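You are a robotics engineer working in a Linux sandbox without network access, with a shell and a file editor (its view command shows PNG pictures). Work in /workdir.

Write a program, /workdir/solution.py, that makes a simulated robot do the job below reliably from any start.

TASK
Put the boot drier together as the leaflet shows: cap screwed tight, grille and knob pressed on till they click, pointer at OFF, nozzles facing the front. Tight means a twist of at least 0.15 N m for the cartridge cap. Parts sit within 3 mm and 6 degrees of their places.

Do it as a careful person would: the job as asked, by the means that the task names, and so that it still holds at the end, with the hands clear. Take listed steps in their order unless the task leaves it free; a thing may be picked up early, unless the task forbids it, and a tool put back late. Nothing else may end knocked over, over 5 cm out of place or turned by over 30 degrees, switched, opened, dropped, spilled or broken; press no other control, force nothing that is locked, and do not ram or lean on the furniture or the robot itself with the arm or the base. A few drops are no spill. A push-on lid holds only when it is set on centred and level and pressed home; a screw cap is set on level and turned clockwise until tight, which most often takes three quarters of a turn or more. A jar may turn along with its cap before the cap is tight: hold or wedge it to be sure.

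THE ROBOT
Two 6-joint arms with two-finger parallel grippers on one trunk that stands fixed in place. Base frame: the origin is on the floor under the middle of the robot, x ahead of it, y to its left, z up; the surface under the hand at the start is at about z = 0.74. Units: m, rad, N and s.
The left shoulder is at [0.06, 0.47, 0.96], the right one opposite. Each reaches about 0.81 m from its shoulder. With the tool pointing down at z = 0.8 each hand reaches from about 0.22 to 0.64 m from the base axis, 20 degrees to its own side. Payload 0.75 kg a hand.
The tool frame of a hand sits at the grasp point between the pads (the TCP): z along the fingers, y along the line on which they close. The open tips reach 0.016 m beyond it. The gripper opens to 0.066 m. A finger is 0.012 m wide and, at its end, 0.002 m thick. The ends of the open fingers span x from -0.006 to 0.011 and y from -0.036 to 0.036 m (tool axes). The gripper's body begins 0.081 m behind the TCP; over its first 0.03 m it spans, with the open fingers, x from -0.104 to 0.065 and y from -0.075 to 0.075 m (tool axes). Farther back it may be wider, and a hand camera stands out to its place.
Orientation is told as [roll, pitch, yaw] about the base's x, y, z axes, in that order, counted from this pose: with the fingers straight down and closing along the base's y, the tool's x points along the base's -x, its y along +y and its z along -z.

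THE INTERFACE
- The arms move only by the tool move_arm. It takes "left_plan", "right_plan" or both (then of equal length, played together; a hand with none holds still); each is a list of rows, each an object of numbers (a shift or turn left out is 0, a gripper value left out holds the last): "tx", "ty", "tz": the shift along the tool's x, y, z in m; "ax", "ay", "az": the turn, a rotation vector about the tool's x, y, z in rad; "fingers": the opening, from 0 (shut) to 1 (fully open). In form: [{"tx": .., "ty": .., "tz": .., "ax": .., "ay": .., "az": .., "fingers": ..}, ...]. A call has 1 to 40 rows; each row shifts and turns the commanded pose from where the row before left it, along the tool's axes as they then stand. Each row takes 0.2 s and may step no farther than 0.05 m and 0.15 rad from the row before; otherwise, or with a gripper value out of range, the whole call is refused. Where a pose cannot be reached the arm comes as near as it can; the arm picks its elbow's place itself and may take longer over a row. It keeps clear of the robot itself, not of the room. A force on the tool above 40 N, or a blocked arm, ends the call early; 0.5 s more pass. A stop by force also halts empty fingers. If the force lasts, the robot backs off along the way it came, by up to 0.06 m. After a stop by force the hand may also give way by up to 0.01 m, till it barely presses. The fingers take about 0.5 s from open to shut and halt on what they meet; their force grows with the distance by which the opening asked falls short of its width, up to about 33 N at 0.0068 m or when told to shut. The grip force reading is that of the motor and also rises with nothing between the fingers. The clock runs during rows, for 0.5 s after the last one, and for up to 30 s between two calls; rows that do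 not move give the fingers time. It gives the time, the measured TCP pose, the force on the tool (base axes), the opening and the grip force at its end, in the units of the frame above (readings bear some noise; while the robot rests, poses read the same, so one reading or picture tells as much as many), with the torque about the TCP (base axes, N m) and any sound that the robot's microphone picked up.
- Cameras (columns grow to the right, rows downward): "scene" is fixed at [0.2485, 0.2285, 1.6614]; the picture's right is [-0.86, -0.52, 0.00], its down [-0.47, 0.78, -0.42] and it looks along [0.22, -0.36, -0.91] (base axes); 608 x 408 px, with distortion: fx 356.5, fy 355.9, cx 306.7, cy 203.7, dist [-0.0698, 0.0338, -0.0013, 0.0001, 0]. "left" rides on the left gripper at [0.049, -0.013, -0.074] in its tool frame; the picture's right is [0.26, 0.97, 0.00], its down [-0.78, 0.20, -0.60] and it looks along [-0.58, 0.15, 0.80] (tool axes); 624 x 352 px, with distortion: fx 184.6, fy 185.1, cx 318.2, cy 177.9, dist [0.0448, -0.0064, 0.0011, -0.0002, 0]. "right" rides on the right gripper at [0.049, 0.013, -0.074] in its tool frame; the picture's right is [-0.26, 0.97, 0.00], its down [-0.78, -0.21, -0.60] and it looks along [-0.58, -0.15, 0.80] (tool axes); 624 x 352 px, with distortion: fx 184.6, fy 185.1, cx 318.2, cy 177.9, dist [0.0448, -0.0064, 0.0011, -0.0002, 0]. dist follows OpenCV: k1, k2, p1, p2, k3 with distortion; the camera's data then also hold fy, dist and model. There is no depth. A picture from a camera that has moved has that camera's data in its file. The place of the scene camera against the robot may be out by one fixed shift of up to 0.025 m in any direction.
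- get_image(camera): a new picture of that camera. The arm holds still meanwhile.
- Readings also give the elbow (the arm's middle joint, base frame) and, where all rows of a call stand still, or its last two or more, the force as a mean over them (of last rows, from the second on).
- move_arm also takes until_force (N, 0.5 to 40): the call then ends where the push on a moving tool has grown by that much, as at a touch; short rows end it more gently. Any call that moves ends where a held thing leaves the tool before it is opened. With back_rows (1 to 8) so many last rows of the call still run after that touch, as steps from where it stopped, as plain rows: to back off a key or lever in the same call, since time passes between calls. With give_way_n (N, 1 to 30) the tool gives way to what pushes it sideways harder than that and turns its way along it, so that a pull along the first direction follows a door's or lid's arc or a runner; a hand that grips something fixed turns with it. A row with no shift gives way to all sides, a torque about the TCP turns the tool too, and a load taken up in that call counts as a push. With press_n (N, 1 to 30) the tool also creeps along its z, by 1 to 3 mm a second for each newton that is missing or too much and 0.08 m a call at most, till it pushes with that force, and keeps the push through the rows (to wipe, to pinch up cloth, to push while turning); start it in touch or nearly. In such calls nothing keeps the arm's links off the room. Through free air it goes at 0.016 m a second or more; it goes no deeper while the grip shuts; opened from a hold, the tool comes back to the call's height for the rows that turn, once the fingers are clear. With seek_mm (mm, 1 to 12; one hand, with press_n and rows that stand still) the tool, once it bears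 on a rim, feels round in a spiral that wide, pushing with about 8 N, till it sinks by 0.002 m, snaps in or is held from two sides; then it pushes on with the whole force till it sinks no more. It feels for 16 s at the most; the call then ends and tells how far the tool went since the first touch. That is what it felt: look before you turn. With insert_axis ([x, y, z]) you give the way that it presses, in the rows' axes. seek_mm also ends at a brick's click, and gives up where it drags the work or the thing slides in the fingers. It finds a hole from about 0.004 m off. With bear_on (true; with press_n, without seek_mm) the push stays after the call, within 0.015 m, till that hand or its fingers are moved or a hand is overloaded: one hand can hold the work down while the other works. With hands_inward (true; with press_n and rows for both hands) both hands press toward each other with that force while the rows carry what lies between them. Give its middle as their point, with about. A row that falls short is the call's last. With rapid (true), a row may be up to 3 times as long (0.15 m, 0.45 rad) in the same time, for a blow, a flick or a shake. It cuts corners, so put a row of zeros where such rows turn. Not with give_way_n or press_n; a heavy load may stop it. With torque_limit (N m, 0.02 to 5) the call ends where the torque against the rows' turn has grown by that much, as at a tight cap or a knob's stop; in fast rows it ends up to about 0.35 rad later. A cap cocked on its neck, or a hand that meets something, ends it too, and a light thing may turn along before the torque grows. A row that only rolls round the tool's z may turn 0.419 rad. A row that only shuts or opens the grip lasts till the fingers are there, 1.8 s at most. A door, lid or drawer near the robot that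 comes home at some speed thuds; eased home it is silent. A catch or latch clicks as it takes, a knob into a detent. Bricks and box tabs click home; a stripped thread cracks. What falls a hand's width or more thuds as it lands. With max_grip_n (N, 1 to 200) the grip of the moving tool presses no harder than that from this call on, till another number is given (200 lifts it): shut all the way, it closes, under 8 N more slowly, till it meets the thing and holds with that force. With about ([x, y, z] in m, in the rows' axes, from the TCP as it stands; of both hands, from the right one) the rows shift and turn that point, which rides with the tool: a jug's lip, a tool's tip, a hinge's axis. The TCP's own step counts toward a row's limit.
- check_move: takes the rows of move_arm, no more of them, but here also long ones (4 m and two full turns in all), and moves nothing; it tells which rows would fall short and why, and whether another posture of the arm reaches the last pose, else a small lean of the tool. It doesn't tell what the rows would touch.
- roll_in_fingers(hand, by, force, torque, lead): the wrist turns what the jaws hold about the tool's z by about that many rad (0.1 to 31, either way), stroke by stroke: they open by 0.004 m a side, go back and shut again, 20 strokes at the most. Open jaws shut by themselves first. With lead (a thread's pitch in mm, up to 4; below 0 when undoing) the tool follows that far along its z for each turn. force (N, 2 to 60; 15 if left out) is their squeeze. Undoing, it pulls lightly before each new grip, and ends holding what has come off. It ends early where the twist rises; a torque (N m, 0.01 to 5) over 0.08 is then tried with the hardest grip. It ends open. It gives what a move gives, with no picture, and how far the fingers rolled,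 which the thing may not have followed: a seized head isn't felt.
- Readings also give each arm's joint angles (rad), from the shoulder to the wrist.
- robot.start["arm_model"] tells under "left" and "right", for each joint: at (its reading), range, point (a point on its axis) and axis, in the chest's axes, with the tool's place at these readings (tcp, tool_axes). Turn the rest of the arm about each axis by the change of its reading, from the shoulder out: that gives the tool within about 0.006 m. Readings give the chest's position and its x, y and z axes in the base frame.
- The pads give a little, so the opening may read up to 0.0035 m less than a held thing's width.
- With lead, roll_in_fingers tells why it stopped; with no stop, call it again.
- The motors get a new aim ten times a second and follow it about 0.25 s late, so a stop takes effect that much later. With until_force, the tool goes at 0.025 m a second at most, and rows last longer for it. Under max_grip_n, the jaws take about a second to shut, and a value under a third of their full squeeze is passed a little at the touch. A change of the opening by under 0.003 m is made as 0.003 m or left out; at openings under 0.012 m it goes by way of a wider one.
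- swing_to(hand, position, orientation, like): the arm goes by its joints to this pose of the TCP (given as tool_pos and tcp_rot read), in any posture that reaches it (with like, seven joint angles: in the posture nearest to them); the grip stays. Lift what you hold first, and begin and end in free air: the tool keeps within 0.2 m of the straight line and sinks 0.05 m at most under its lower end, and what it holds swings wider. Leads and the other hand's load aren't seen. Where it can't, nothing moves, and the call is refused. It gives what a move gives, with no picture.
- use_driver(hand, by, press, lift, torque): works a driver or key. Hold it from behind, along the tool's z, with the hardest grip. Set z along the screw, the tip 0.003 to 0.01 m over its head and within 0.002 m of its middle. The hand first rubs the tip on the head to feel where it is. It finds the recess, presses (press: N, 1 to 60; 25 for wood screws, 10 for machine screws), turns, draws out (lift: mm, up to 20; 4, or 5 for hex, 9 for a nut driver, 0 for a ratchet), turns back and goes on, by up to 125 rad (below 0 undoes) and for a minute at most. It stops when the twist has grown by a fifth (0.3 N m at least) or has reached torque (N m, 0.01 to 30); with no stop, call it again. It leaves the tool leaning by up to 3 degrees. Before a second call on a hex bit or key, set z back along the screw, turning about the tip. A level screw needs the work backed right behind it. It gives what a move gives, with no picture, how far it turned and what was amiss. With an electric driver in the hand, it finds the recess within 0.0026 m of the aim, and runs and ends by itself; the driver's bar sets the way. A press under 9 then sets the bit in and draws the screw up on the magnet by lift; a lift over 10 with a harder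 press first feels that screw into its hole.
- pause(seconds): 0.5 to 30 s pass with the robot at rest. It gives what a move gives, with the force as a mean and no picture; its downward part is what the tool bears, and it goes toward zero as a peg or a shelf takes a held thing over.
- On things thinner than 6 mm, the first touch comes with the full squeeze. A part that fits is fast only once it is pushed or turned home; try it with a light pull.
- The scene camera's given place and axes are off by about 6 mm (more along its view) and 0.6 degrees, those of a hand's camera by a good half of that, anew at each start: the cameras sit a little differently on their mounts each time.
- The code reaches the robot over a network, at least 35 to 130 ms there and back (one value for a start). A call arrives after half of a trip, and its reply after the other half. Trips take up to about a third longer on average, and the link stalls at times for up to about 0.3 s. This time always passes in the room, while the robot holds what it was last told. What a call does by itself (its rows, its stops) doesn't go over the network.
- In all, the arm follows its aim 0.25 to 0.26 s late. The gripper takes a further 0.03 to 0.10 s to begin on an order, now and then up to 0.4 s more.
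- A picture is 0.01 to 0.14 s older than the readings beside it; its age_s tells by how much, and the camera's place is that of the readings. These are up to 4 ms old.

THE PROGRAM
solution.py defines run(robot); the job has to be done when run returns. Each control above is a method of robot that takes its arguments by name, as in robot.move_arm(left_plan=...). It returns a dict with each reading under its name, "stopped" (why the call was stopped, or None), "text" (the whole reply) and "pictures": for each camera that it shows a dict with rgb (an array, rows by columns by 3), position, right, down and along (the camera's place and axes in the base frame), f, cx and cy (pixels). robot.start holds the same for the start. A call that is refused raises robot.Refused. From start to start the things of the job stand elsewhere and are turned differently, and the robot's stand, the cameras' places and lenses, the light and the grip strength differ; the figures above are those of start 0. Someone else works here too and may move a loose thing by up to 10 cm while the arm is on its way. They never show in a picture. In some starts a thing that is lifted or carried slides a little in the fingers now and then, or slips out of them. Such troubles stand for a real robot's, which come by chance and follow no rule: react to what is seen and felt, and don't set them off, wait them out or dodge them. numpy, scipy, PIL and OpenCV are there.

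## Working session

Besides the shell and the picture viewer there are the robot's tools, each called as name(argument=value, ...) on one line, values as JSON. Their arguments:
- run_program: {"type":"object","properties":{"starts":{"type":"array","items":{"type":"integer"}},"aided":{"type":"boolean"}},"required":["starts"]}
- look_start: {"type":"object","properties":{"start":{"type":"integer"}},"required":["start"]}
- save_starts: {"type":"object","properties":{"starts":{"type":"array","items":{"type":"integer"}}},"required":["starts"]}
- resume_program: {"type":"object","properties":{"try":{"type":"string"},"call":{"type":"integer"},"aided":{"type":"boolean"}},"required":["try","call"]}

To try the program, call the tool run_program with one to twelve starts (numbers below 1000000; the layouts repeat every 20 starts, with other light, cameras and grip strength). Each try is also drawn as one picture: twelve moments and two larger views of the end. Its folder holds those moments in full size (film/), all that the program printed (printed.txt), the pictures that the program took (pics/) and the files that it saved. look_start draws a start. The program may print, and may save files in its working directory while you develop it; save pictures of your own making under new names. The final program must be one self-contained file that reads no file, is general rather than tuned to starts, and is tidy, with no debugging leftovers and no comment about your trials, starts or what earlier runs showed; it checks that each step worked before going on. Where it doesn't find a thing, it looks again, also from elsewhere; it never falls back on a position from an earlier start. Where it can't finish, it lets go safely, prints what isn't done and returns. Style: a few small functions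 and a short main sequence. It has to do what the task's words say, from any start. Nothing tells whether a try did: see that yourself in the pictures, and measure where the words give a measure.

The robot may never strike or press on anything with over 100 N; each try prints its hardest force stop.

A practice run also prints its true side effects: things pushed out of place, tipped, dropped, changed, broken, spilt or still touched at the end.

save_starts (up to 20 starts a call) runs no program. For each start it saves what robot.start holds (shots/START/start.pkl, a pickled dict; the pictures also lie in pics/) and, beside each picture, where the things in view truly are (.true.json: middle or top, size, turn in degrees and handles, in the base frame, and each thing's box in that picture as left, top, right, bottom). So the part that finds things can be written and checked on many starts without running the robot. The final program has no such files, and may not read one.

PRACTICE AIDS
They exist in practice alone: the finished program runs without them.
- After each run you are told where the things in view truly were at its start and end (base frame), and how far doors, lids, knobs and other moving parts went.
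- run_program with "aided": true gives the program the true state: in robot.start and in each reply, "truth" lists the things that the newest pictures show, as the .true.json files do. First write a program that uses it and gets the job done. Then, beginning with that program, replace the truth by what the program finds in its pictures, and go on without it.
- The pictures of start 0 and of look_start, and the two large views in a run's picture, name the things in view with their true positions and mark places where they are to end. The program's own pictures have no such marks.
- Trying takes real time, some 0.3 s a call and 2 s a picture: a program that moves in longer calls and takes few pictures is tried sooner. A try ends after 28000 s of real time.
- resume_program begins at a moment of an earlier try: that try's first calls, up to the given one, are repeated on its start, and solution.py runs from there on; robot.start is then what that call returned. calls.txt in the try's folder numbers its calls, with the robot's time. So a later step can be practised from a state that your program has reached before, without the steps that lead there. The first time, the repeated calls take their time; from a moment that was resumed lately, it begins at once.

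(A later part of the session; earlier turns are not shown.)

```bash
cd /workdir && cat src/a_geo.py src/b_shapes.py src/c_view.py
```

```text
"""Puts the boot drier together as its leaflet shows.

All places are in the drier's own frame as it stands at the start: x to its right, y to its
back, z up from the bench. Each arm is calibrated against the drier with its hand camera, and
every part is located by fitting a shape to the edges in that camera's pictures.
"""
import contextlib
import itertools

import cv2
import numpy as np
from scipy.optimize import least_squares
from scipy.spatial.transform import Rotation

MM = 0.001
DEG = np.pi / 180
UP = np.array([0.0, 0.0, 1.0])


class Trouble(Exception):
    """A step did not work out."""


# ---------------------------------------------------------------- poses

def rot(axis, angle):
    """Rotation matrix about axis 0, 1 or 2."""
    i, j = (axis + 1) % 3, (axis + 2) % 3
    R = np.eye(3)
    R[i, i] = R[j, j] = np.cos(angle)
    R[j, i] = np.sin(angle)
    R[i, j] = -R[j, i]
    return R


def pose(p=(0, 0, 0), R=np.eye(3)):
    T = np.eye(4)
    T[:3, :3], T[:3, 3] = R, p
    return T


def flat(x, y, yaw=0.0, z=0.0):
    return pose((x, y, z), rot(2, yaw))


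def inv(T):
    return pose(-T[:3, :3].T @ T[:3, 3], T[:3, :3].T)


def apply(T, points):
    return np.asarray(points) @ T[:3, :3].T + T[:3, 3]


def twist(x):
    """Pose from a shift and a rotation vector."""
    return pose(x[:3], Rotation.from_rotvec(x[3:]).as_matrix())


def untwist(T):
    return np.r_[T[:3, 3], Rotation.from_matrix(T[:3, :3]).as_rotvec()]


def raised(T, height):
    return pose(UP * height) @ T


def yaw_of(T):
    return np.arctan2(T[1, 0], T[0, 0])


def lattice(*axes):
    return np.stack(np.meshgrid(*axes, indexing="ij"), -1).reshape(-1, len(axes))


def span(reach, step):
    n = int(round(reach / step))
    return np.arange(-n, n + 1) * step


def norm(v):
    return np.linalg.norm(v, axis=-1)


# ---------------------------------------------------------------- shapes (drawn in mm)

NEVER, OUTLINE, RIDGE, VALLEY = range(4)  # when an edge shows in a picture
TOP = 60 * MM  # height of the drier's deck


def oblong(w, d, z, r=0, at=(0, 0)):
    """Ring of points round a rectangle with corners of radius r."""
    points = []
    for k, (sx, sy) in enumerate([(1, 1), (-1, 1), (-1, -1), (1, -1)]):
        for a in (k + np.linspace(0, 1, 4 if r else 1)) * np.pi / 2:
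            points.append((at[0] + sx * (w / 2 - r) + r * np.cos(a),
                           at[1] + sy * (d / 2 - r) + r * np.sin(a), z))
    return np.array(points)


def circle(r, z, at=(0, 0), n=24):
    a = np.arange(n) * 2 * np.pi / n
    return np.c_[at[0] + r * np.cos(a), at[1] + r * np.sin(a), np.full(n, z)]


def slanted(w, r, back, front):
    """Oblong ring whose back and front sides lie at the given (y, z)."""
    along = np.subtract(back, front)
    ring = oblong(w, norm(along), 0, r)
    return np.c_[ring[:, 0], np.add(back, front) / 2 + ring[:, 1:2] * along / norm(along)]


def skin(rings, kinds, closed=True):
    """Edges and triangles of the surface through the rings; kinds tells how each ring shows."""
    here = np.array(rings, float) * MM
    nxt = np.roll(here, -1, 1)
    face = np.cross(nxt[1:] - here[:-1], here[1:] - nxt[:-1])
    face /= norm(face)[..., None] + 1e-15
    m, n = here.shape[:2]
    edges, triangles = [], []
    for i, j in itertools.product(range(m), range(n)):
        edges.append((here[i, j], nxt[i, j], face[max(i - 1, 0), j], face[min(i, m - 2), j], kinds[i]))
        if i < m - 1:
            a, b = face[i, j - 1], face[i, j]
            kind = OUTLINE if a @ b > 0.6 else VALLEY if a @ (nxt[i, j] - here[i, j]) > 0 else RIDGE
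            edges.append((here[i, j], here[i + 1, j], a, b, kind))
            triangles += [(here[i, j], nxt[i, j], nxt[i + 1, j]), (here[i, j], nxt[i + 1, j], here[i + 1, j])]
    if closed:
        triangles += [(r[0], r[j], r[j + 1]) for r in (here[0], here[-1]) for j in range(1, n - 1)]
    return edges, triangles


def mark(points, closed=True):
    """A line that shows on a surface."""
    p = np.array(points, float) * MM
    return [(p[j], p[(j + 1) % len(p)], UP, UP, RIDGE) for j in range(len(p) - (not closed))], []


class Shape:
    def __init__(self, *pieces):
        edges = [e for piece in pieces for e in piece[0] if e[4] != NEVER]
        self.a, self.b, self.face_a, self.face_b, self.kind = map(np.array, zip(*edges))
        self.triangles = np.array([t for piece in pieces for t in piece[1]]).reshape(-1, 3, 3)

    def piece(self, T):
        """The shape at T, as a piece of a larger one."""
        turn = T[:3, :3].T
        edges = zip(apply(T, self.a), apply(T, self.b), self.face_a @ turn, self.face_b @ turn, self.kind)
        return list(edges), list(apply(T, self.triangles))

    def samples(self, count):
        """Points spread evenly over the surface."""
        a, b, c = self.triangles.transpose(1, 0, 2)
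        area, steps = np.cumsum(norm(np.cross(b - a, c - a))), np.arange(count)
        k = np.searchsorted(area, (steps + 0.5) / count * area[-1])
        u, v = np.sqrt((steps * 0.618 + 0.3) % 1)[:, None], ((steps * 0.414 + 0.2) % 1)[:, None]
        return (1 - u) * a[k] + u * (v * b[k] + (1 - v) * c[k])


def pit(w, d, depth, at, floor=VALLEY):
    return skin([oblong(w, d, 60, at=at), oblong(w, d, 60 - depth, at=at)], [RIDGE, floor], False)


def brace_ring(x):
    inner, outer = (44, 29.9), (53.7, 39.6)
    return skin([oblong(*outer, 0, 4, (x, 0)), oblong(*outer, 13.5, 4, (x, 0)),
                 oblong(*inner, 13.5, 0.1, (x, 0)), oblong(*inner, 0, 0.1, (x, 0))], [RIDGE] * 4, False)


def finger_marks(opening):
    """The fingers' sharp edges, in the tool frame."""
    def on(side, x, z, thick=0.0):
        return x, side * (opening / MM / 2 + 0.24 + 0.0963 * (16 - z) + thick), z
    lines = [[(-26.05, -50), (-2.5, 16.65), (7.01, 16.65)], [(-17.85, -55), (1.23, -1.29), (9.0, -40)],
             [(7.01, 16.65, 3.08), (16.83, -30, 17.33)]]
    return Shape(*[mark([on(s, *p) for p in line], False) for s in (1, -1) for line in lines])


def finger_hulls(opening):
    """Triangles round both fingers with a little margin, in the tool frame."""
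    cuts = [(18, -3.7, 8, -0.8, 4), (-30, -20, 18, 3.7, 23), (-42, -24, 29, 4.8, 33), (-68, -29, 35, 7, 40)]
    half = opening / MM / 2
    return Shape(*[skin([oblong(x1 - x0, y1 - y0, z, at=((x0 + x1) / 2, s * (half + (y0 + y1) / 2)))
                         for z, x0, x1, y0, y1 in cuts], [RIDGE] * 4) for s in (1, -1)]).triangles


NECK, SHAFT = (-97, -40), (97.2, -44)
BASE = Shape(
    skin([oblong(270, 160, 5, 12), oblong(270, 160, 60, 12)], [NEVER, RIDGE], False),
    pit(51.3, 37.2, 26, (80, 40.1), NEVER), pit(51.3, 37.2, 26, (-80, 40.1), NEVER),
    pit(57.2, 43.2, 9.5, (0, 40.1)), pit(101.8, 51.8, 6.2, (0, -40)),
    skin([circle(16, 60, NECK), circle(16, 69.8, NECK), circle(13, 69.8, NECK)], [NEVER, RIDGE, RIDGE], False),
    skin([circle(2.9, 60, SHAFT, 12), circle(2.9, 70, SHAFT, 12)], [NEVER, RIDGE]))
FILTER = Shape(skin([oblong(55.8, 42, 0), oblong(55.8, 42, 16.3)], [RIDGE, RIDGE]),
               skin([oblong(50.6, 35.8, 16.3), oblong(50.6, 35.8, 19.9)], [NEVER, RIDGE]))
GRILLE = Shape(skin([oblong(57.5, 43.5, 12.5, 0.1), oblong(57.5, 43.5, 0, 0.1), oblong(65.2, 51.1, 0, 3.2),
                     oblong(65.2, 51.1, 15, 3.2)], [NEVER, RIDGE, RIDGE, RIDGE]),
               *[mark(oblong(3.3, 33.9, z, at=(7.02 * k, 0))) for k in range(-3, 4) for z in (12.5, 15)])
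CARTRIDGE = Shape(skin([circle(12.45, 0), circle(12.45, 49.6)], [RIDGE, RIDGE]), mark(circle(12.45, 10)))
CAP = Shape(skin([circle(20.9, 0), circle(20.9, 26.9)], [RIDGE, RIDGE]), mark(circle(17, 0)))
CATCHER = Shape(skin([oblong(100, 49.8, 0, 3.4), oblong(100, 49.8, 17.3, 3.4), oblong(94.9, 44.7, 17.3, 2),
                      oblong(94.9, 44.7, 3, 2)], [RIDGE, RIDGE, RIDGE, VALLEY]))
KNOB = Shape(skin([circle(r, z, n=36) for r, z in ((16.85, 0), (16.85, 3.3), (14.7, 3.8), (15, 19.2))],
                  [RIDGE, OUTLINE, NEVER, RIDGE]), mark([(3.9, -0.3, 21), (0, 14.8, 21), (-3.9, -0.3, 21)]),
             skin([oblong(2.2, 1.6, z, at=(0, 15.5)) for z in (3.5, 19.6)], [NEVER, RIDGE]), mark(circle(3.1, 0, n=12)))
DUCT = Shape(skin([oblong(49.9, 35.8, 0, 3.2), oblong(49.9, 35.8, 125.2, 3.2)], [RIDGE, RIDGE]),
             skin([oblong(41.6, 27.5, 125.2), oblong(41.6, 27.5, 159.2), oblong(36.6, 22.7, 159.2)],
                  [VALLEY, RIDGE, RIDGE]), mark(oblong(36.6, 22.7, 0)))
BRACE = Shape(brace_ring(80), brace_ring(-80), skin([oblong(110, 21.5, 0), oblong(110, 21.5, 13.5)], [RIDGE, RIDGE]))
NOZZLE = Shape(skin([oblong(49.5, 34.8, 0, 2), oblong(49.5, 34.8, 22, 2)], [RIDGE, NEVER]),
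               skin([slanted(49.5, 7, (17.4, 22), (-17.4, 22)), slanted(47.1, 7, (16.2, 36), (-17.3, 28)),
                     slanted(45.3, 7, (10.5, 50), (-17, 34)), slanted(43.8, 7, (1, 61.2), (-18.5, 40)),
                     slanted(42.1, 7, (-15.2, 69.3), (-22.6, 47.1))], [NEVER] + [OUTLINE] * 3 + [RIDGE]),
               mark(slanted(37.7, 5.5, (-15.6, 66.8), (-22.1, 49.7))))
SLOPE = np.array([[1, 0, 0], [0, np.sin(20 * DEG), np.cos(20 * DEG)]])  # the leaflet leans back
LEAFLET = Shape(mark([(-211, 0), (211, 0), (211, 304), (-211, 304)] @ SLOPE),
                *[mark([(x, 8), (x, 276)] @ SLOPE, False) for x in (-100.5, 0, 100.5)],
                *[mark([(-201, s), (201, s)] @ SLOPE, False) for s in (101, 190, 276)])

# ---------------------------------------------------------------- seeing

NO_TRIANGLES = np.zeros((0, 3, 3))
GREY, GREEN, ORANGE = range(3)


def in_batches(function, rows, size):
    """The function of the rows, worked out a few rows at a time."""
    return np.concatenate([function(batch) for batch in np.array_split(rows, len(rows) // size + 1)])


def hidden(eye, points, triangles):
    """Which points lie behind any of the triangles, seen from the eye."""
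    a, b, c = (triangles[:, k] - eye for k in range(3))
    volume = np.einsum("ij,ij->i", a, np.cross(b, c))
    sides = [(np.cross(p, q) * np.sign(volume)[:, None]).T for p, q in ((a, b), (b, c), (c, a))]

    def blocked(rays):
        u, v, w = (rays @ side for side in sides)
        total = u + v + w
        within = np.minimum(np.minimum(u, v), w) > 1e-5 * total
        return (within & (np.abs(volume) < total * (1 - 1.2 * MM / norm(rays))[:, None])).any(1)
    return in_batches(blocked, points - eye, 50000 // (len(triangles) + 1) + 1)


def trust(contrast):
    return np.clip((contrast - 0.04) / 0.2, 0, 1)


class View:
    """A hand camera's picture, with the camera's pose and what the fingers hide."""

    def __init__(self, picture, camera, fingers=NO_TRIANGLES, wood=(0, 0)):
        self.picture, self.camera, self.fingers, self.wood = picture, camera, fingers, wood
        self.image = cv2.GaussianBlur(np.sqrt(np.asarray(picture["rgb"], np.float32) + 8), (0, 0), 0.6)
        self.size = np.array(self.image.shape[1::-1])
        self.focal = np.array([picture["f"], picture.get("fy", picture["f"])])
        self.centre = np.array([picture["cx"], picture["cy"]])
        self.distortion = np.array(picture.get("dist", np.zeros(5)), float)
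        self.maps = {}

    def pixels(self, points):
        p = apply(inv(self.camera), points)
        xy = p[..., :2] / np.maximum(p[..., 2:], 1e-4)
        x, y = xy[..., 0], xy[..., 1]
        k1, k2, p1, p2, k3 = self.distortion
        r2 = np.minimum(x * x + y * y, 4.5)
        gain = 1 + r2 * (k1 + r2 * (k2 + r2 * k3))
        return np.stack([x * gain + 2 * p1 * x * y + p2 * (r2 + 2 * x * x),
                         y * gain + 2 * p2 * x * y + p1 * (r2 + 2 * y * y)], -1) * self.focal + self.centre

    def sees(self, points, screens=NO_TRIANGLES):
        """Which points are in the picture and behind neither a finger nor a screen."""
        uv = self.pixels(points)
        seen = (uv > 3).all(-1) & (uv < self.size - 4).all(-1)
        screens = np.concatenate([screens, apply(self.camera, self.fingers)])
        seen[seen] = ~hidden(self.camera[:3, 3], points[seen], screens)
        return seen

    def lookup(self, image, points, layer=None):
        """The image's values where the points fall; its border stands for all outside."""
        uv = np.clip(np.rint(self.pixels(points)), 0, self.size - 1).astype(int)
        return image[uv[..., 1], uv[..., 0]] if layer is None else image[layer, uv[..., 1], uv[..., 0]]

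    def shows(self, triangles):
        """Map that is 1 where the picture shows any of the triangles (given in the camera's frame)."""
        w, h = self.size // 4
        uv = (lattice(np.arange(h), np.arange(w))[:, None, ::-1] + 0.5) * 4
        lens = np.array([[self.focal[0], 0, self.centre[0]], [0, self.focal[1], self.centre[1]], [0, 0, 1]])
        rays = np.c_[cv2.undistortPoints(uv, lens, self.distortion)[:, 0], np.ones(w * h)]
        covered = hidden(np.zeros(3), rays, triangles).reshape(h, w).astype(np.float32)
        return cv2.resize(covered, tuple(map(int, self.size)), interpolation=cv2.INTER_NEAREST)

    def clear(self):
        """Map that is 1 where the picture shows the room, and 0 on the fingers and its border."""
        if "clear" not in self.maps:
            self.maps["clear"] = np.pad(1 - self.shows(self.fingers)[1:-1, 1:-1], 1)
        return self.maps["clear"]

    def hue(self):
        """Maps of red against green and of green against blue, counted from the bench's wood."""
        return -np.diff(np.log(self.image), axis=2) * 2 - self.wood

    def colour_maps(self):
        """How much each pixel looks grey, green and orange, from -1 to 1."""
        if "colours" not in self.maps:
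            a, b = self.hue().transpose(2, 0, 1)
            likeness = [np.minimum(-b - 0.11, 0.1 - a) / 0.06, np.minimum(-a - 0.3, b + 0.05) / 0.1, (a - 0.22) / 0.08]
            self.maps["colours"] = (np.clip(likeness, -1, 1) * self.clear()).astype(np.float32).transpose(1, 2, 0)
        return self.maps["colours"]

    def edge_maps(self, blur):
        """For eight directions, how much each pixel looks like an edge that runs that way."""
        if blur not in self.maps:
            gx, gy = (cv2.Sobel(self.image, cv2.CV_32F, k, 1 - k) / 8 for k in (1, 0))
            xx, xy, yy = (gx * gx).mean(2), (gx * gy).mean(2), (gy * gy).mean(2)
            strength, angle = trust(np.sqrt(xx + yy)) * self.clear(), np.arctan2(2 * xy, xx - yy) / 2
            layers = [(strength * np.cos(angle - k * np.pi / 8) ** 8).astype(np.float32) for k in range(8)]
            self.maps[blur] = np.array([(cv2.GaussianBlur(m, (0, 0), blur) - cv2.GaussianBlur(m, (0, 0), 10)) * self.clear()
                                        for m in layers], np.float16)
        return self.maps[blur]

    def edge_points(self, shape, T, screens=NO_TRIANGLES, step=2.5, cull=True):
        """Points on the shape's edges that show, in its own frame, and their normals in the picture."""
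        to_eye = apply(inv(T), self.camera[:3, 3]) - (shape.a + shape.b) / 2
        one, other = ((face * to_eye).sum(1) > 0 for face in (shape.face_a, shape.face_b))
        shows = np.where(shape.kind == VALLEY, one & other, (shape.kind == RIDGE) | (one != other))
        a, along = shape.a[shows], (shape.b - shape.a)[shows]
        count = np.minimum(norm(self.pixels(apply(T, a + along)) - self.pixels(apply(T, a))), 400) / step
        ends = np.r_[0, np.cumsum(count)]
        marks = np.arange(0.5, ends[-1])
        k = np.searchsorted(ends, marks) - 1
        points, along = a[k] + along[k] * ((marks - ends[k]) / count[k])[:, None], along[k]
        placed, own = apply(T, points), apply(T, shape.triangles)
        keep = (self.sees(placed, np.concatenate([screens, own])) if cull
                else ~hidden(self.camera[:3, 3], placed, own))
        points, along = points[keep], along[keep]
        tangent = self.pixels(apply(T, points + 1e-3 * along)) - self.pixels(apply(T, points))
        return points, tangent[:, ::-1] * [-1, 1] / (norm(tangent)[:, None] + 1e-12)

    def edges_near(self, uv, normal, reach):
        """Distance along each normal to the likeliest edge within reach, and that edge's weight."""
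        s = np.arange(-reach - 1, reach + 1.01, 0.5)
        profile = 0
        for aside in (-1.2, 0, 1.2):
            at = uv[:, None] + normal[:, None] * s[:, None] + aside * (normal[:, None, ::-1] * [1, -1])
            profile += cv2.remap(self.image, at.astype(np.float32), None, cv2.INTER_CUBIC,
                                 borderMode=cv2.BORDER_REPLICATE) / 3
        slope = np.sqrt(((profile[:, 2:] - profile[:, :-2]) ** 2).mean(2))
        left, mid, right, s = slope[:, :-2], slope[:, 1:-1], slope[:, 2:], s[2:-2]
        merit = ((mid >= left) & (mid > right)) * np.sqrt(mid) * np.exp(-0.5 * (s / (0.7 * reach)) ** 2)
        best, found = (np.arange(len(uv)), merit.argmax(1)), merit.max(1) > 0
        nudge = 0.25 * (left - right)[best] / np.minimum((left - 2 * mid + right)[best], -1e-9)
        return (s[best[1]] + nudge) * found, trust(mid[best]) * found


class Fit:
    """A shape's pose fitted to a view, from a first guess.

    slack is how far the pose may plausibly lie from the expected one: three shifts and three
    turns along the axes of the frame pivot (given in the shape's frame).
    """

    def __init__(self, view, shape, guess, slack, screens=NO_TRIANGLES, reaches=(4, 3, 2, 2),
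                 pivot=np.eye(4), expected=None):
        home = (guess if expected is None else expected) @ pivot
        frame, prior = guess @ pivot, 1 / np.square(slack)
        self.pose, self.score, self.count, self.weight = guess, 0.0, 0, np.zeros((6, 6))
        for reach in reaches:
            points, normal = view.edge_points(shape, frame @ inv(pivot), screens)
            if len(points) < 12:
                return
            points = apply(inv(pivot), points)
            uv = view.pixels(apply(frame, points))
            distance, weight = view.edges_near(uv, normal, reach)
            moved = [view.pixels(apply(frame @ twist(x), points)) for x in np.eye(6) * 1e-5]
            slopes = ((moved - uv) * normal).sum(2).T / 1e-5
            off, step = untwist(inv(home) @ frame), np.zeros(6)
            for _ in range(5):
                w = weight / (1 + ((distance - slopes @ step) / (0.3 * reach)) ** 2) ** 2
                information = slopes.T @ (w[:, None] * slopes)
                step = np.linalg.solve(information + np.diag(prior), slopes.T @ (w * distance) - prior * off)
            frame = frame @ twist(step)
        self.pose, self.count, self.weight = frame @ inv(pivot), len(points), information
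        self.score = float((weight * np.exp(-0.5 * ((distance - slopes @ step) / 0.6) ** 2)).mean())


def likely_poses(views, shape, guesses, shifts, screens=NO_TRIANGLES, keep=4, blur=1.5, cull=True):
    """The guesses, each shifted in every given way, that best match the pictures' edges."""
    ranked = []
    for T in guesses:
        merit = np.zeros(len(shifts))
        for view in views:
            points, normal = view.edge_points(shape, T, screens, 4, cull)
            way = np.rint(np.arctan2(normal[:, 1], normal[:, 0]) * 8 / np.pi).astype(int) % 8
            maps, placed = view.edge_maps(blur), apply(T, points)
            merit += in_batches(lambda some: view.lookup(maps, placed + some[:, None], way).sum(1, float), shifts, 100)
        for _ in range(max(2, keep // len(guesses))):
            shift = shifts[merit.argmax()]
            ranked.append((merit.max(), pose(shift) @ T))
            merit[norm(shifts - shift) < 3.5 * MM] = -np.inf
    return [T for _, T in sorted(ranked, key=lambda r: -r[0])[:keep]]


def best_fit(view, shape, guesses, slack, screens=NO_TRIANGLES, **options):
    fits = [Fit(view, shape, T, slack, screens, **options) for T in guesses]
    return max(fits, key=lambda fit: fit.score * fit.count ** 0.5)
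```

```bash
cd /workdir && cat src/d_kin.py src/e_arm.py src/f_parts.py
```

```text
# ---------------------------------------------------------------- an arm's joints

LIMITS = np.array([[-3.05, -1.81, 0.04, -3.05, 0.0, -3.05], [3.05, 1.22, 3.1, 3.05, 2.19, 3.05]])
UPPER, CRANK, FORE, HAND = 0.30584, 0.1958, 0.3, 0.1998  # link lengths; the upper arm is cranked
FLANGE = rot(1, np.pi / 2)


def forward(q):
    """Pose of the tool in the shoulder's frame."""
    fore = rot(2, q[0]) @ rot(1, q[1] + q[2] - np.pi / 2)
    R = fore @ rot(0, q[3]) @ rot(1, q[4]) @ rot(0, q[5]) @ FLANGE
    return pose(elbow_at(q) + FORE * fore[:, 0] + HAND * R[:, 2], R)


def elbow_at(q):
    return UPPER * (rot(2, q[0]) @ rot(1, q[1] + CRANK))[:, 2]


def inverse(T):
    """Joint angles for a tool pose in the shoulder's frame; the arm is straight if it is too far."""
    wrist = T[:3, 3] - HAND * T[:3, 2]
    bend = np.arccos(np.clip((wrist @ wrist - UPPER ** 2 - FORE ** 2) / (2 * UPPER * FORE), -1, 1))
    waist = np.arctan2(wrist[1], wrist[0])
    upper = np.arctan2(norm(wrist[:2]), wrist[2]) - np.arctan2(FORE * np.sin(bend), UPPER + FORE * np.cos(bend))
    R = (rot(2, waist) @ rot(1, upper + bend - np.pi / 2)).T @ T[:3, :3] @ FLANGE.T
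    return np.array([waist, upper - CRANK, bend + CRANK, np.arctan2(R[1, 0], -R[2, 0]),
                     np.arccos(np.clip(R[0, 0], -1, 1)), np.arctan2(R[0, 1], R[0, 2])])


def rows_through(poses):
    """Rows for move_arm that lead from the first of the poses through the others."""
    return [dict(zip(("tx", "ty", "tz", "ax", "ay", "az"), untwist(inv(a) @ b).tolist()))
            for a, b in zip(poses, poses[1:])]


def between(qa, qb, step, turn):
    """Joint angles on the way from qa to qb, the tool moving about step and turn at most each time."""
    poses = [forward(q) for q in np.linspace(qa, qb, 5)]
    moves = np.array([untwist(inv(a) @ b) for a, b in zip(poses, poses[1:])])
    count = 4 * max(norm(moves[:, :3]).max() / step, norm(moves[:, 3:]).max() / turn)
    return list(np.linspace(qa, qb, int(count) + 2)[1:])

# ---------------------------------------------------------------- an arm

BENCH = 0.74
WIDE = 66 * MM  # the jaws' full opening
DOWN = np.diag([-1.0, 1.0, -1.0])
PLAY = np.array([5, 31, 13, 5, 6.5, 6]) * 1e-3  # how far each joint's aim can move before friction yields


def upheld(q):
    """The aim that holds the arm at q against its own weight."""
    return q - [0, 0.024 * np.sin(q[1] + CRANK) + 0.008, 0.005, 0, 0, 0]


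def camera_pose(picture):
    axes = np.array([picture["right"], picture["down"], picture["along"]]).T
    return pose(picture["position"], Rotation.from_matrix(axes).as_matrix())


class Arm:
    """One arm: its calibration, its hand camera, and moves that make up for the joints' friction."""

    def __init__(self, robot, hand):
        start = robot.start
        self.robot, self.hand, self.side = robot, hand, 1 if hand == "left" else -1
        self.shoulder = pose(np.add(start["arm_model"][hand]["point"][1], start["chest position"]))
        self.part, self.grip, self.held, self.clicked, self.wood = None, None, None, False, np.zeros(2)
        self.note(start)
        self.aim, self.way = self.q, np.zeros(6)
        self.mount, self.offsets, self.tweak = raised(self.shoulder, -BENCH), np.zeros(6), np.eye(4)
        self.eye = inv(self.shoulder @ forward(self.q)) @ camera_pose(start["pictures"][hand])
        self.locate_eye(start["pictures"][hand])

    def note(self, reply):
        R = Rotation.from_euler("xyz", reply[self.hand + "_tcp_rot"]).as_matrix() @ DOWN
        self.q = inverse(inv(self.shoulder) @ pose(reply[self.hand + "_tool_pos"], R))
        self.opening, self.reply = reply[self.hand + "_opening"], reply
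        self.clicked |= any(sound in str(reply.get("heard")) for sound in ("snap", "click"))

    def tool(self, q=None):
        return self.mount @ forward((self.q if q is None else q) + self.offsets) @ self.tweak

    def joints(self, T):
        return inverse(inv(self.mount) @ T @ inv(self.tweak)) - self.offsets

    def picture(self):
        return self.robot.get_image(camera=self.hand)["pictures"][self.hand]

    def view(self, picture, q=None):
        return View(picture, self.tool(q) @ self.eye, apply(inv(self.eye), finger_hulls(self.opening)), self.wood)

    def look(self):
        return self.view(self.picture())

    def locate_eye(self, picture):
        """Finds where the camera really sits on the hand, from the fingers in its picture."""
        view, marks, told = View(picture, np.eye(4)), finger_marks(self.opening), inv(self.eye)
        shifts = lattice(span(12 * MM, MM), span(12 * MM, MM), span(27 * MM, 1.5 * MM))
        fit = best_fit(view, marks, likely_poses([view], marks, [told], shifts, blur=1.0),
                       [4 * MM, 4 * MM, 8 * MM] + [0.3 * DEG] * 3, expected=told, pivot=self.eye)
        if fit.score > 0.6:
            self.eye = inv(fit.pose)

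    def calibrate(self, sightings):
        """Fits the arm's errors to sightings of the drier: (joint angles, camera pose, weight)."""
        spread = np.array([0.04] * 6 + [1, 1, 0.006, 0.008, 0.008, 1] + [0.0015] * 3 + [0.004] * 3)
        level = flat(*self.mount[:2, 3], yaw_of(self.mount), self.shoulder[2, 3] - BENCH)
        noise = np.diag([0.4 * MM] * 3 + [0.0015] * 3) ** 2
        roots = [np.linalg.cholesky(np.linalg.inv(np.linalg.inv(w + np.eye(6)) + noise)).T for _, _, w in sightings]

        def misfit(x):
            self.offsets, self.mount, self.tweak = x[:6], level @ twist(x[6:12]), twist(x[12:])
            return np.concatenate([x / spread] + [root @ untwist(self.tool(q) @ self.eye @ inv(camera))
                                                  for (q, camera, _), root in zip(sightings, roots)])
        misfit(least_squares(misfit, np.zeros(18), loss="soft_l1", f_scale=2, x_scale=spread.clip(0, 0.05)).x)

    def send(self, rows, **options):
        """Plays the rows; tells why they were stopped, if they were."""
        for k in range(0, len(rows), 40):
            try:
                self.note(self.robot.move_arm(**{self.hand + "_plan": rows[k:k + 40]}, **options))
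            except self.robot.Refused as refusal:
                raise Trouble("a move was refused: " + str(refusal))
            if self.reply["stopped"] or "out of reach" in self.reply["text"]:
                return self.reply["stopped"] or "out of reach"

    def follow(self, path, step=35 * MM, touching=False, **options):
        """Goes through the joint angles of the path, each joint's aim leading by its play.

        Unless it may be touching something, it reckons the aims anew from where the joints come to rest.
        """
        aims, q, lead = [self.aim], self.q, self.aim - upheld(self.q)
        for goal in path:
            moves = np.abs(goal - q) > 0.8e-3
            self.way = np.where(moves, np.sign(goal - q), self.way)
            lead = np.where(moves, self.way * PLAY / 2, lead)
            if np.abs(upheld(q) + lead - aims[-1]).max() > 3e-3:
                aims += between(aims[-1], upheld(q) + lead, 35 * MM, 0.12)
            before, q = q, np.where(moves, goal, q)
            aims += between(aims[-1], upheld(q) + lead, step, min(0.12, 6 * step))
        stopped = self.send(rows_through([forward(aim) for aim in aims + aims[-1:]]), **options)
        LOG('      arrive', (self.tool()[:3, 3] - self.tool(q)[:3, 3]) * 1000) if step > 0.02 else 0  #D
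        if stopped or np.abs(q - self.q).max() > 0.08:
            self.lost_aim()
            return stopped
        share = np.where(np.abs(self.q - before) < 0.8e-3, 0.35, 0.5)  # less for a joint that stuck
        self.aim = np.where(moves & (not touching), upheld(self.q) + self.way * PLAY * share, aims[-1])

    def lost_aim(self):
        """Reckons the aim anew after the robot has changed it by itself."""
        self.aim = self.q if "now the measured one" in self.reply["text"] else upheld(self.q) + self.way * PLAY / 2

    def line(self, T, step=8 * MM, **options):
        """Moves the tool straight to T."""
        here = self.tool()
        x = untwist(inv(here) @ T)
        parts = int(norm(x[:3]) / max(step, 8 * MM)) + 1
        return self.follow([self.joints(here @ twist(x * (k + 1) / parts)) for k in range(parts)], step, **options)

    def nudge(self, T):
        """A small move to T, with the joints' aims leading as they did before."""
        path = between(self.q, self.joints(T), 8 * MM, 0.05)
        path, self.aim = [self.q] + path + path[-1:], self.aim + path[-1] - self.q
        self.send(rows_through([forward(q) for q in path]))

    def miss(self, T, point=np.zeros(3)):
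        """How far a point that rides with the tool is from where it would be with the tool at T."""
        return apply(self.tool(), point) - apply(T, point)

    def settle(self, T, back, within, point=np.zeros(3)):
        """Comes to T; while it misses by more than within (sideways, up), it comes again from back."""
        stopped = self.line(T, 5 * MM)
        for _ in range(4):
            miss = self.miss(T, point)
            LOG('    settle', miss * 1000)  #D
            if stopped or norm(miss[:2]) < within[0] and abs(miss[2]) < within[1]:
                break
            stopped = self.follow([self.joints(back), self.joints(T)], 6 * MM)
        return stopped

    def push(self, force, rows=3, **options):
        """Lets the robot press straight down with that force."""
        self.send([{"tz": 0.0}] * rows, press_n=force, insert_axis=(-self.tool()[2, :3]).tolist(), **options)
        self.lost_aim()

    def roll(self, angle, torque):
        """Turns the wrist till the twist grows by torque; gives how far it went, and whether the twist stopped it."""
        before, count = self.q[5], int(abs(angle) / 0.085) + 1
        stopped = self.send([{"az": angle / count}] * count + [{"tz": 0.0}], torque_limit=torque)
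        self.aim, self.way[5] = self.aim + np.eye(6)[5] * angle, np.sign(angle)
        if stopped:
            self.lost_aim()
        LOG('   stroke %.2f' % (self.q[5] - before), self.tool()[:3, 3] * 1000, self.reply[self.hand + '_torque'], self.reply[self.hand + '_wrist_force'], '%.1f' % (self.opening / MM))  #D
        return self.q[5] - before, "torque" in str(stopped)

    def jaws(self, opening):
        self.send([{"fingers": float(np.clip(opening / WIDE, 0, 1))}, {"tz": 0.0}])

    def holds(self, grip):
        return -4.5 * MM < self.opening - grip.width < 3 * MM

# ---------------------------------------------------------------- the parts and their places (mm)

ROUND = 24  # turns at which a round part is tried


def lying(shape, R):
    """The pose in which a shape, turned by R, lies on the bench with its middle over the origin."""
    points = shape.triangles.reshape(-1, 3) @ R.T
    return pose(-np.r_[(points.min(0) + points.max(0))[:2] / 2, points[:, 2].min()], R)


def upright(T):
    return T[2, 2] > 0.9


class Part:
    """A part: its looks, its place on the drier, how it can be held, and where it is now.

    place is x, y and the height of its foot; it meets its neighbour depth above that. It looks
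    the same at so many turns. A grip is: the direction in which the jaws close (degrees from the
    part's y), the width there, the fingertips' place (to the side, ahead, up), and its cost.
    falls are the ways it can tip over: about which axis, and by how many degrees.
    """

    def __init__(self, name, shape, colour, size, place, depth, turns, grips, falls, fastening=None):
        self.name, self.shape, self.colour, self.turns, self.grips = name, shape, colour, turns, grips
        self.size, self.place, self.depth = np.array(size) * MM, pose(np.array(place) * MM), depth * MM
        self.rests = [np.eye(4)] + [lying(shape, rot(axis, angle * DEG)) for axis, angle in falls]
        self.fastening, self.pose, self.lost_at = fastening, None, None
        self.fitted, self.amiss, self.failed = False, False, []  # amiss: fast on the drier, but not right
        steps = [np.linspace(-s / 2, s / 2, int(s / 0.02) + 2) for s in self.size]
        self.corners = lattice(*steps) + UP * self.size[2] / 2

    def yaws(self, rest):
        """The turns, some 6 mm apart at its ends, at which the part looks different when it rests so."""
        reach = max(np.abs(apply(rest, self.corners)[:, :2]).max(), 28 * MM)
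        return np.arange(0, 2 * np.pi / (self.turns if abs(rest[2, 2]) > 0.9 else 1), 6 * MM / reach)

    def middle(self, T):
        return apply(T, UP * self.size[2] / 2)

    def lose(self):
        self.pose, self.lost_at, self.fitted = None, self.pose[:3, 3], False


def across(angle, width, height, aside=0, cost=0):
    """Grips whose fingertips are up to aside from the part's middle."""
    return [(angle, width, (x, 0, height), cost) for x in np.unique(np.linspace(-aside, aside, 5))]


def all_round(width, *place):
    return [(angle, width, place, 0) for angle in range(0, 180, 360 // ROUND)]


def parts_in_order():
    duct_grips = across(0, 27.5, 140) + across(90, 41.6, 140)
    for height, cost in ((110, 0), (75, 2), (40, 3)):
        duct_grips += across(0, 36, height, cost=cost) + across(90, 50, height, cost=cost)
    nozzle_grips = (across(90, 49.5, 12) + across(90, 46.5, 36, cost=1.5) + across(90, 44.5, 51, cost=2.5)
                    + across(0, 35, 19, cost=3))
    flat_falls, duct_falls = [(1, 90), (0, 180)], list(itertools.product((0, 1), range(45, 136, 15)))
    return [
        Part("filter", FILTER, GREY, (56, 42, 20), (0, 40.1, 50), 10, 2,
             across(0, 42, 14, 12) + across(90, 56, 14, 10, cost=1), flat_falls),
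        Part("grille", GRILLE, GREY, (65, 51, 15), (0, 40.1, 60.3), 7, 2, across(0, 51, 8, 15), flat_falls, "click"),
        Part("cartridge", CARTRIDGE, GREEN, (25, 25, 50), (*NECK, 30), 40, ROUND,
             all_round(25, 0, 0, 44) + across(90, 25, 30), [(0, 90), (0, 180)]),
        Part("cap", CAP, GREEN, (42, 42, 27), (*NECK, 60.5), 9.5, ROUND, all_round(42, -2, 0, 17),
             [(0, 90), (0, 180)], "screw"),
        Part("drip catcher", CATCHER, GREY, (100, 50, 18), (0, -40, 53.5), 6.5, 2, across(0, 50, 13, 25), flat_falls),
        Part("knob", KNOB, ORANGE, (32, 32, 20), (*SHAFT, 61), 9, 1, all_round(31.5, 0, 0, 10),
             [(0, -97), (0, 180)], "click"),
        *[Part("air duct", DUCT, GREY, (50, 36, 159), (x, 40.1, 34), 26, 2, duct_grips, duct_falls) for x in (-80, 80)],
        Part("brace", BRACE, GREY, (214, 40, 14), (0, 40.1, 159), 34, 2,
             across(0, 21.5, 7, 30) + [(90, 5, (0, end, 7), 2) for end in (104.4, -104.4)], []),
        *[Part("shoe nozzle", NOZZLE, ORANGE, (50, 44, 69), (x, 40.1, 172), 21, 1, nozzle_grips,
               [(0, 84), (0, -95), (1, 95), (1, -95)]) for x in (-80, 80)]]


def block(T, size, foot=(0, 0, 0)):
    """A box of that size, standing on the point foot of the frame T."""
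    return inv(T @ pose(np.add(foot, UP * size[2] / 2))), np.divide(size, 2)


def boxes(*blocks):
    return tuple(map(np.array, zip(*blocks)))


class Scene:
    """Where everything is believed to be."""

    def __init__(self):
        self.drier, self.leaflet, self.stand = np.eye(4), flat(0, 0.13), flat(0, -0.2)
        self.parts, self.front, self.sides = parts_in_order(), np.inf, (-0.33, 0.35)

    def mark_area(self):
        """Trusts the bench to reach as far as the foremost thing, and to be free a little beside the outermost."""
        feet = np.concatenate([apply(part.pose, part.corners) for part in self.others()] + [[[0, -0.08, 0]]])
        self.front = min(self.front, apply(inv(self.stand), feet)[:, 1].min())
        self.sides = min(self.sides[0], feet[:, 0].min() - 25 * MM), max(self.sides[1], feet[:, 0].max() + 25 * MM)

    def behind_front(self, points):
        return apply(inv(self.stand), points)[:, 1] - self.front

    def others(self, *without):
        return [part for part in self.parts if part.pose is not None and part not in without]

    def loose(self, *without):
        return [part for part in self.others(*without) if not (part.fitted or part.amiss)]

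    def blocks(self, *without):
        """Boxes to keep clear of. Beside the work area, unknown things are allowed for."""
        here, leaning, (left, right) = np.eye(4), pose(R=rot(0, -20 * DEG)), self.sides
        found = [block(here, (3, 3, 1), (0, 0, -1)), block(self.stand, (3, 1, 0.07), (0, -0.5, 0)),
                 block(here, (2, 3, 0.03), (left - 1, 0, 0)), block(here, (2, 3, 0.13), (left - 1.07, 0, 0)),
                 block(here, (2, 3, 0.025), (right + 1, 0, 0)), block(here, (3, 1, 0.5), (0, 0.86, 0)),
                 block(flat(0.72, 0.25) @ leaning, (1, 0.1, 0.305), (0, 0.05, 0)),
                 block(self.leaflet @ leaning, (0.42, 0.1, 0.305), (0, 0.05, 0)),
                 block(self.drier, (0.27, 0.16, TOP)),
                 block(self.drier, (0.028, 0.028, 0.07), np.r_[NECK, 0] * MM),
                 block(self.drier, (0.006, 0.006, 0.07), np.r_[SHAFT, 0] * MM)]
        found += [block(part.pose, part.size) for part in self.others(*without)]
        for part in self.parts:
            if part.lost_at is not None:
                found.append(block(flat(*part.lost_at[:2]), part.size + [0.22, 0.22, min(part.lost_at[2], TOP)]))
        return boxes(*found)

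    def assembly(self):
        """The shape of the drier with all that is on it so far."""
        return Shape(BASE.piece(np.eye(4)), *[part.shape.piece(part.place) for part in self.parts if part.fitted])

    def elbow_room(self, places, *without):
        """How far each place on the bench is from the drier, the leaflet and the other parts."""
        found = [block(self.drier, (0.27, 0.16, 1)), block(self.leaflet, (0.42, 0.3, 1), (0, 0.15, 0)),
                 block(self.stand, (3, 1, 1), (0, -0.5, 0))]
        found += [block(part.pose, part.size) for part in self.others(*without)]
        return np.min([norm(np.maximum(np.abs(apply(frame, places)) - half, 0)) for frame, half in found], 0)

    def ground(self, places):
        """The height of the bench, the deck or the part that is under each place."""
        things = [(self.drier, np.array([0.27, 0.16, TOP]))] + [(part.pose, part.size) for part in self.others()]
        return np.max([(np.abs(apply(inv(T), places)) < size / 2)[:, :2].all(1) * upright(T) * (T[2, 3] + size[2])
                       for T, size in things], 0)

    def screens(self, *without, fitted=True):
        """Triangles that may hide things from a camera; with or without the drier and what is on it."""
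        return np.concatenate([apply(self.drier, DECK) if fitted else NO_TRIANGLES] + [
            apply(part.pose, part.shape.triangles) for part in self.others(*without) if fitted or not part.fitted])

    def move_drier(self, T):
        self.drier = T
        for part in self.parts:
            part.pose = T @ part.place if part.fitted else part.pose


DECK = Shape(skin([oblong(268, 158, 0, 12), oblong(268, 158, 59, 12)], [RIDGE] * 2)).triangles
```

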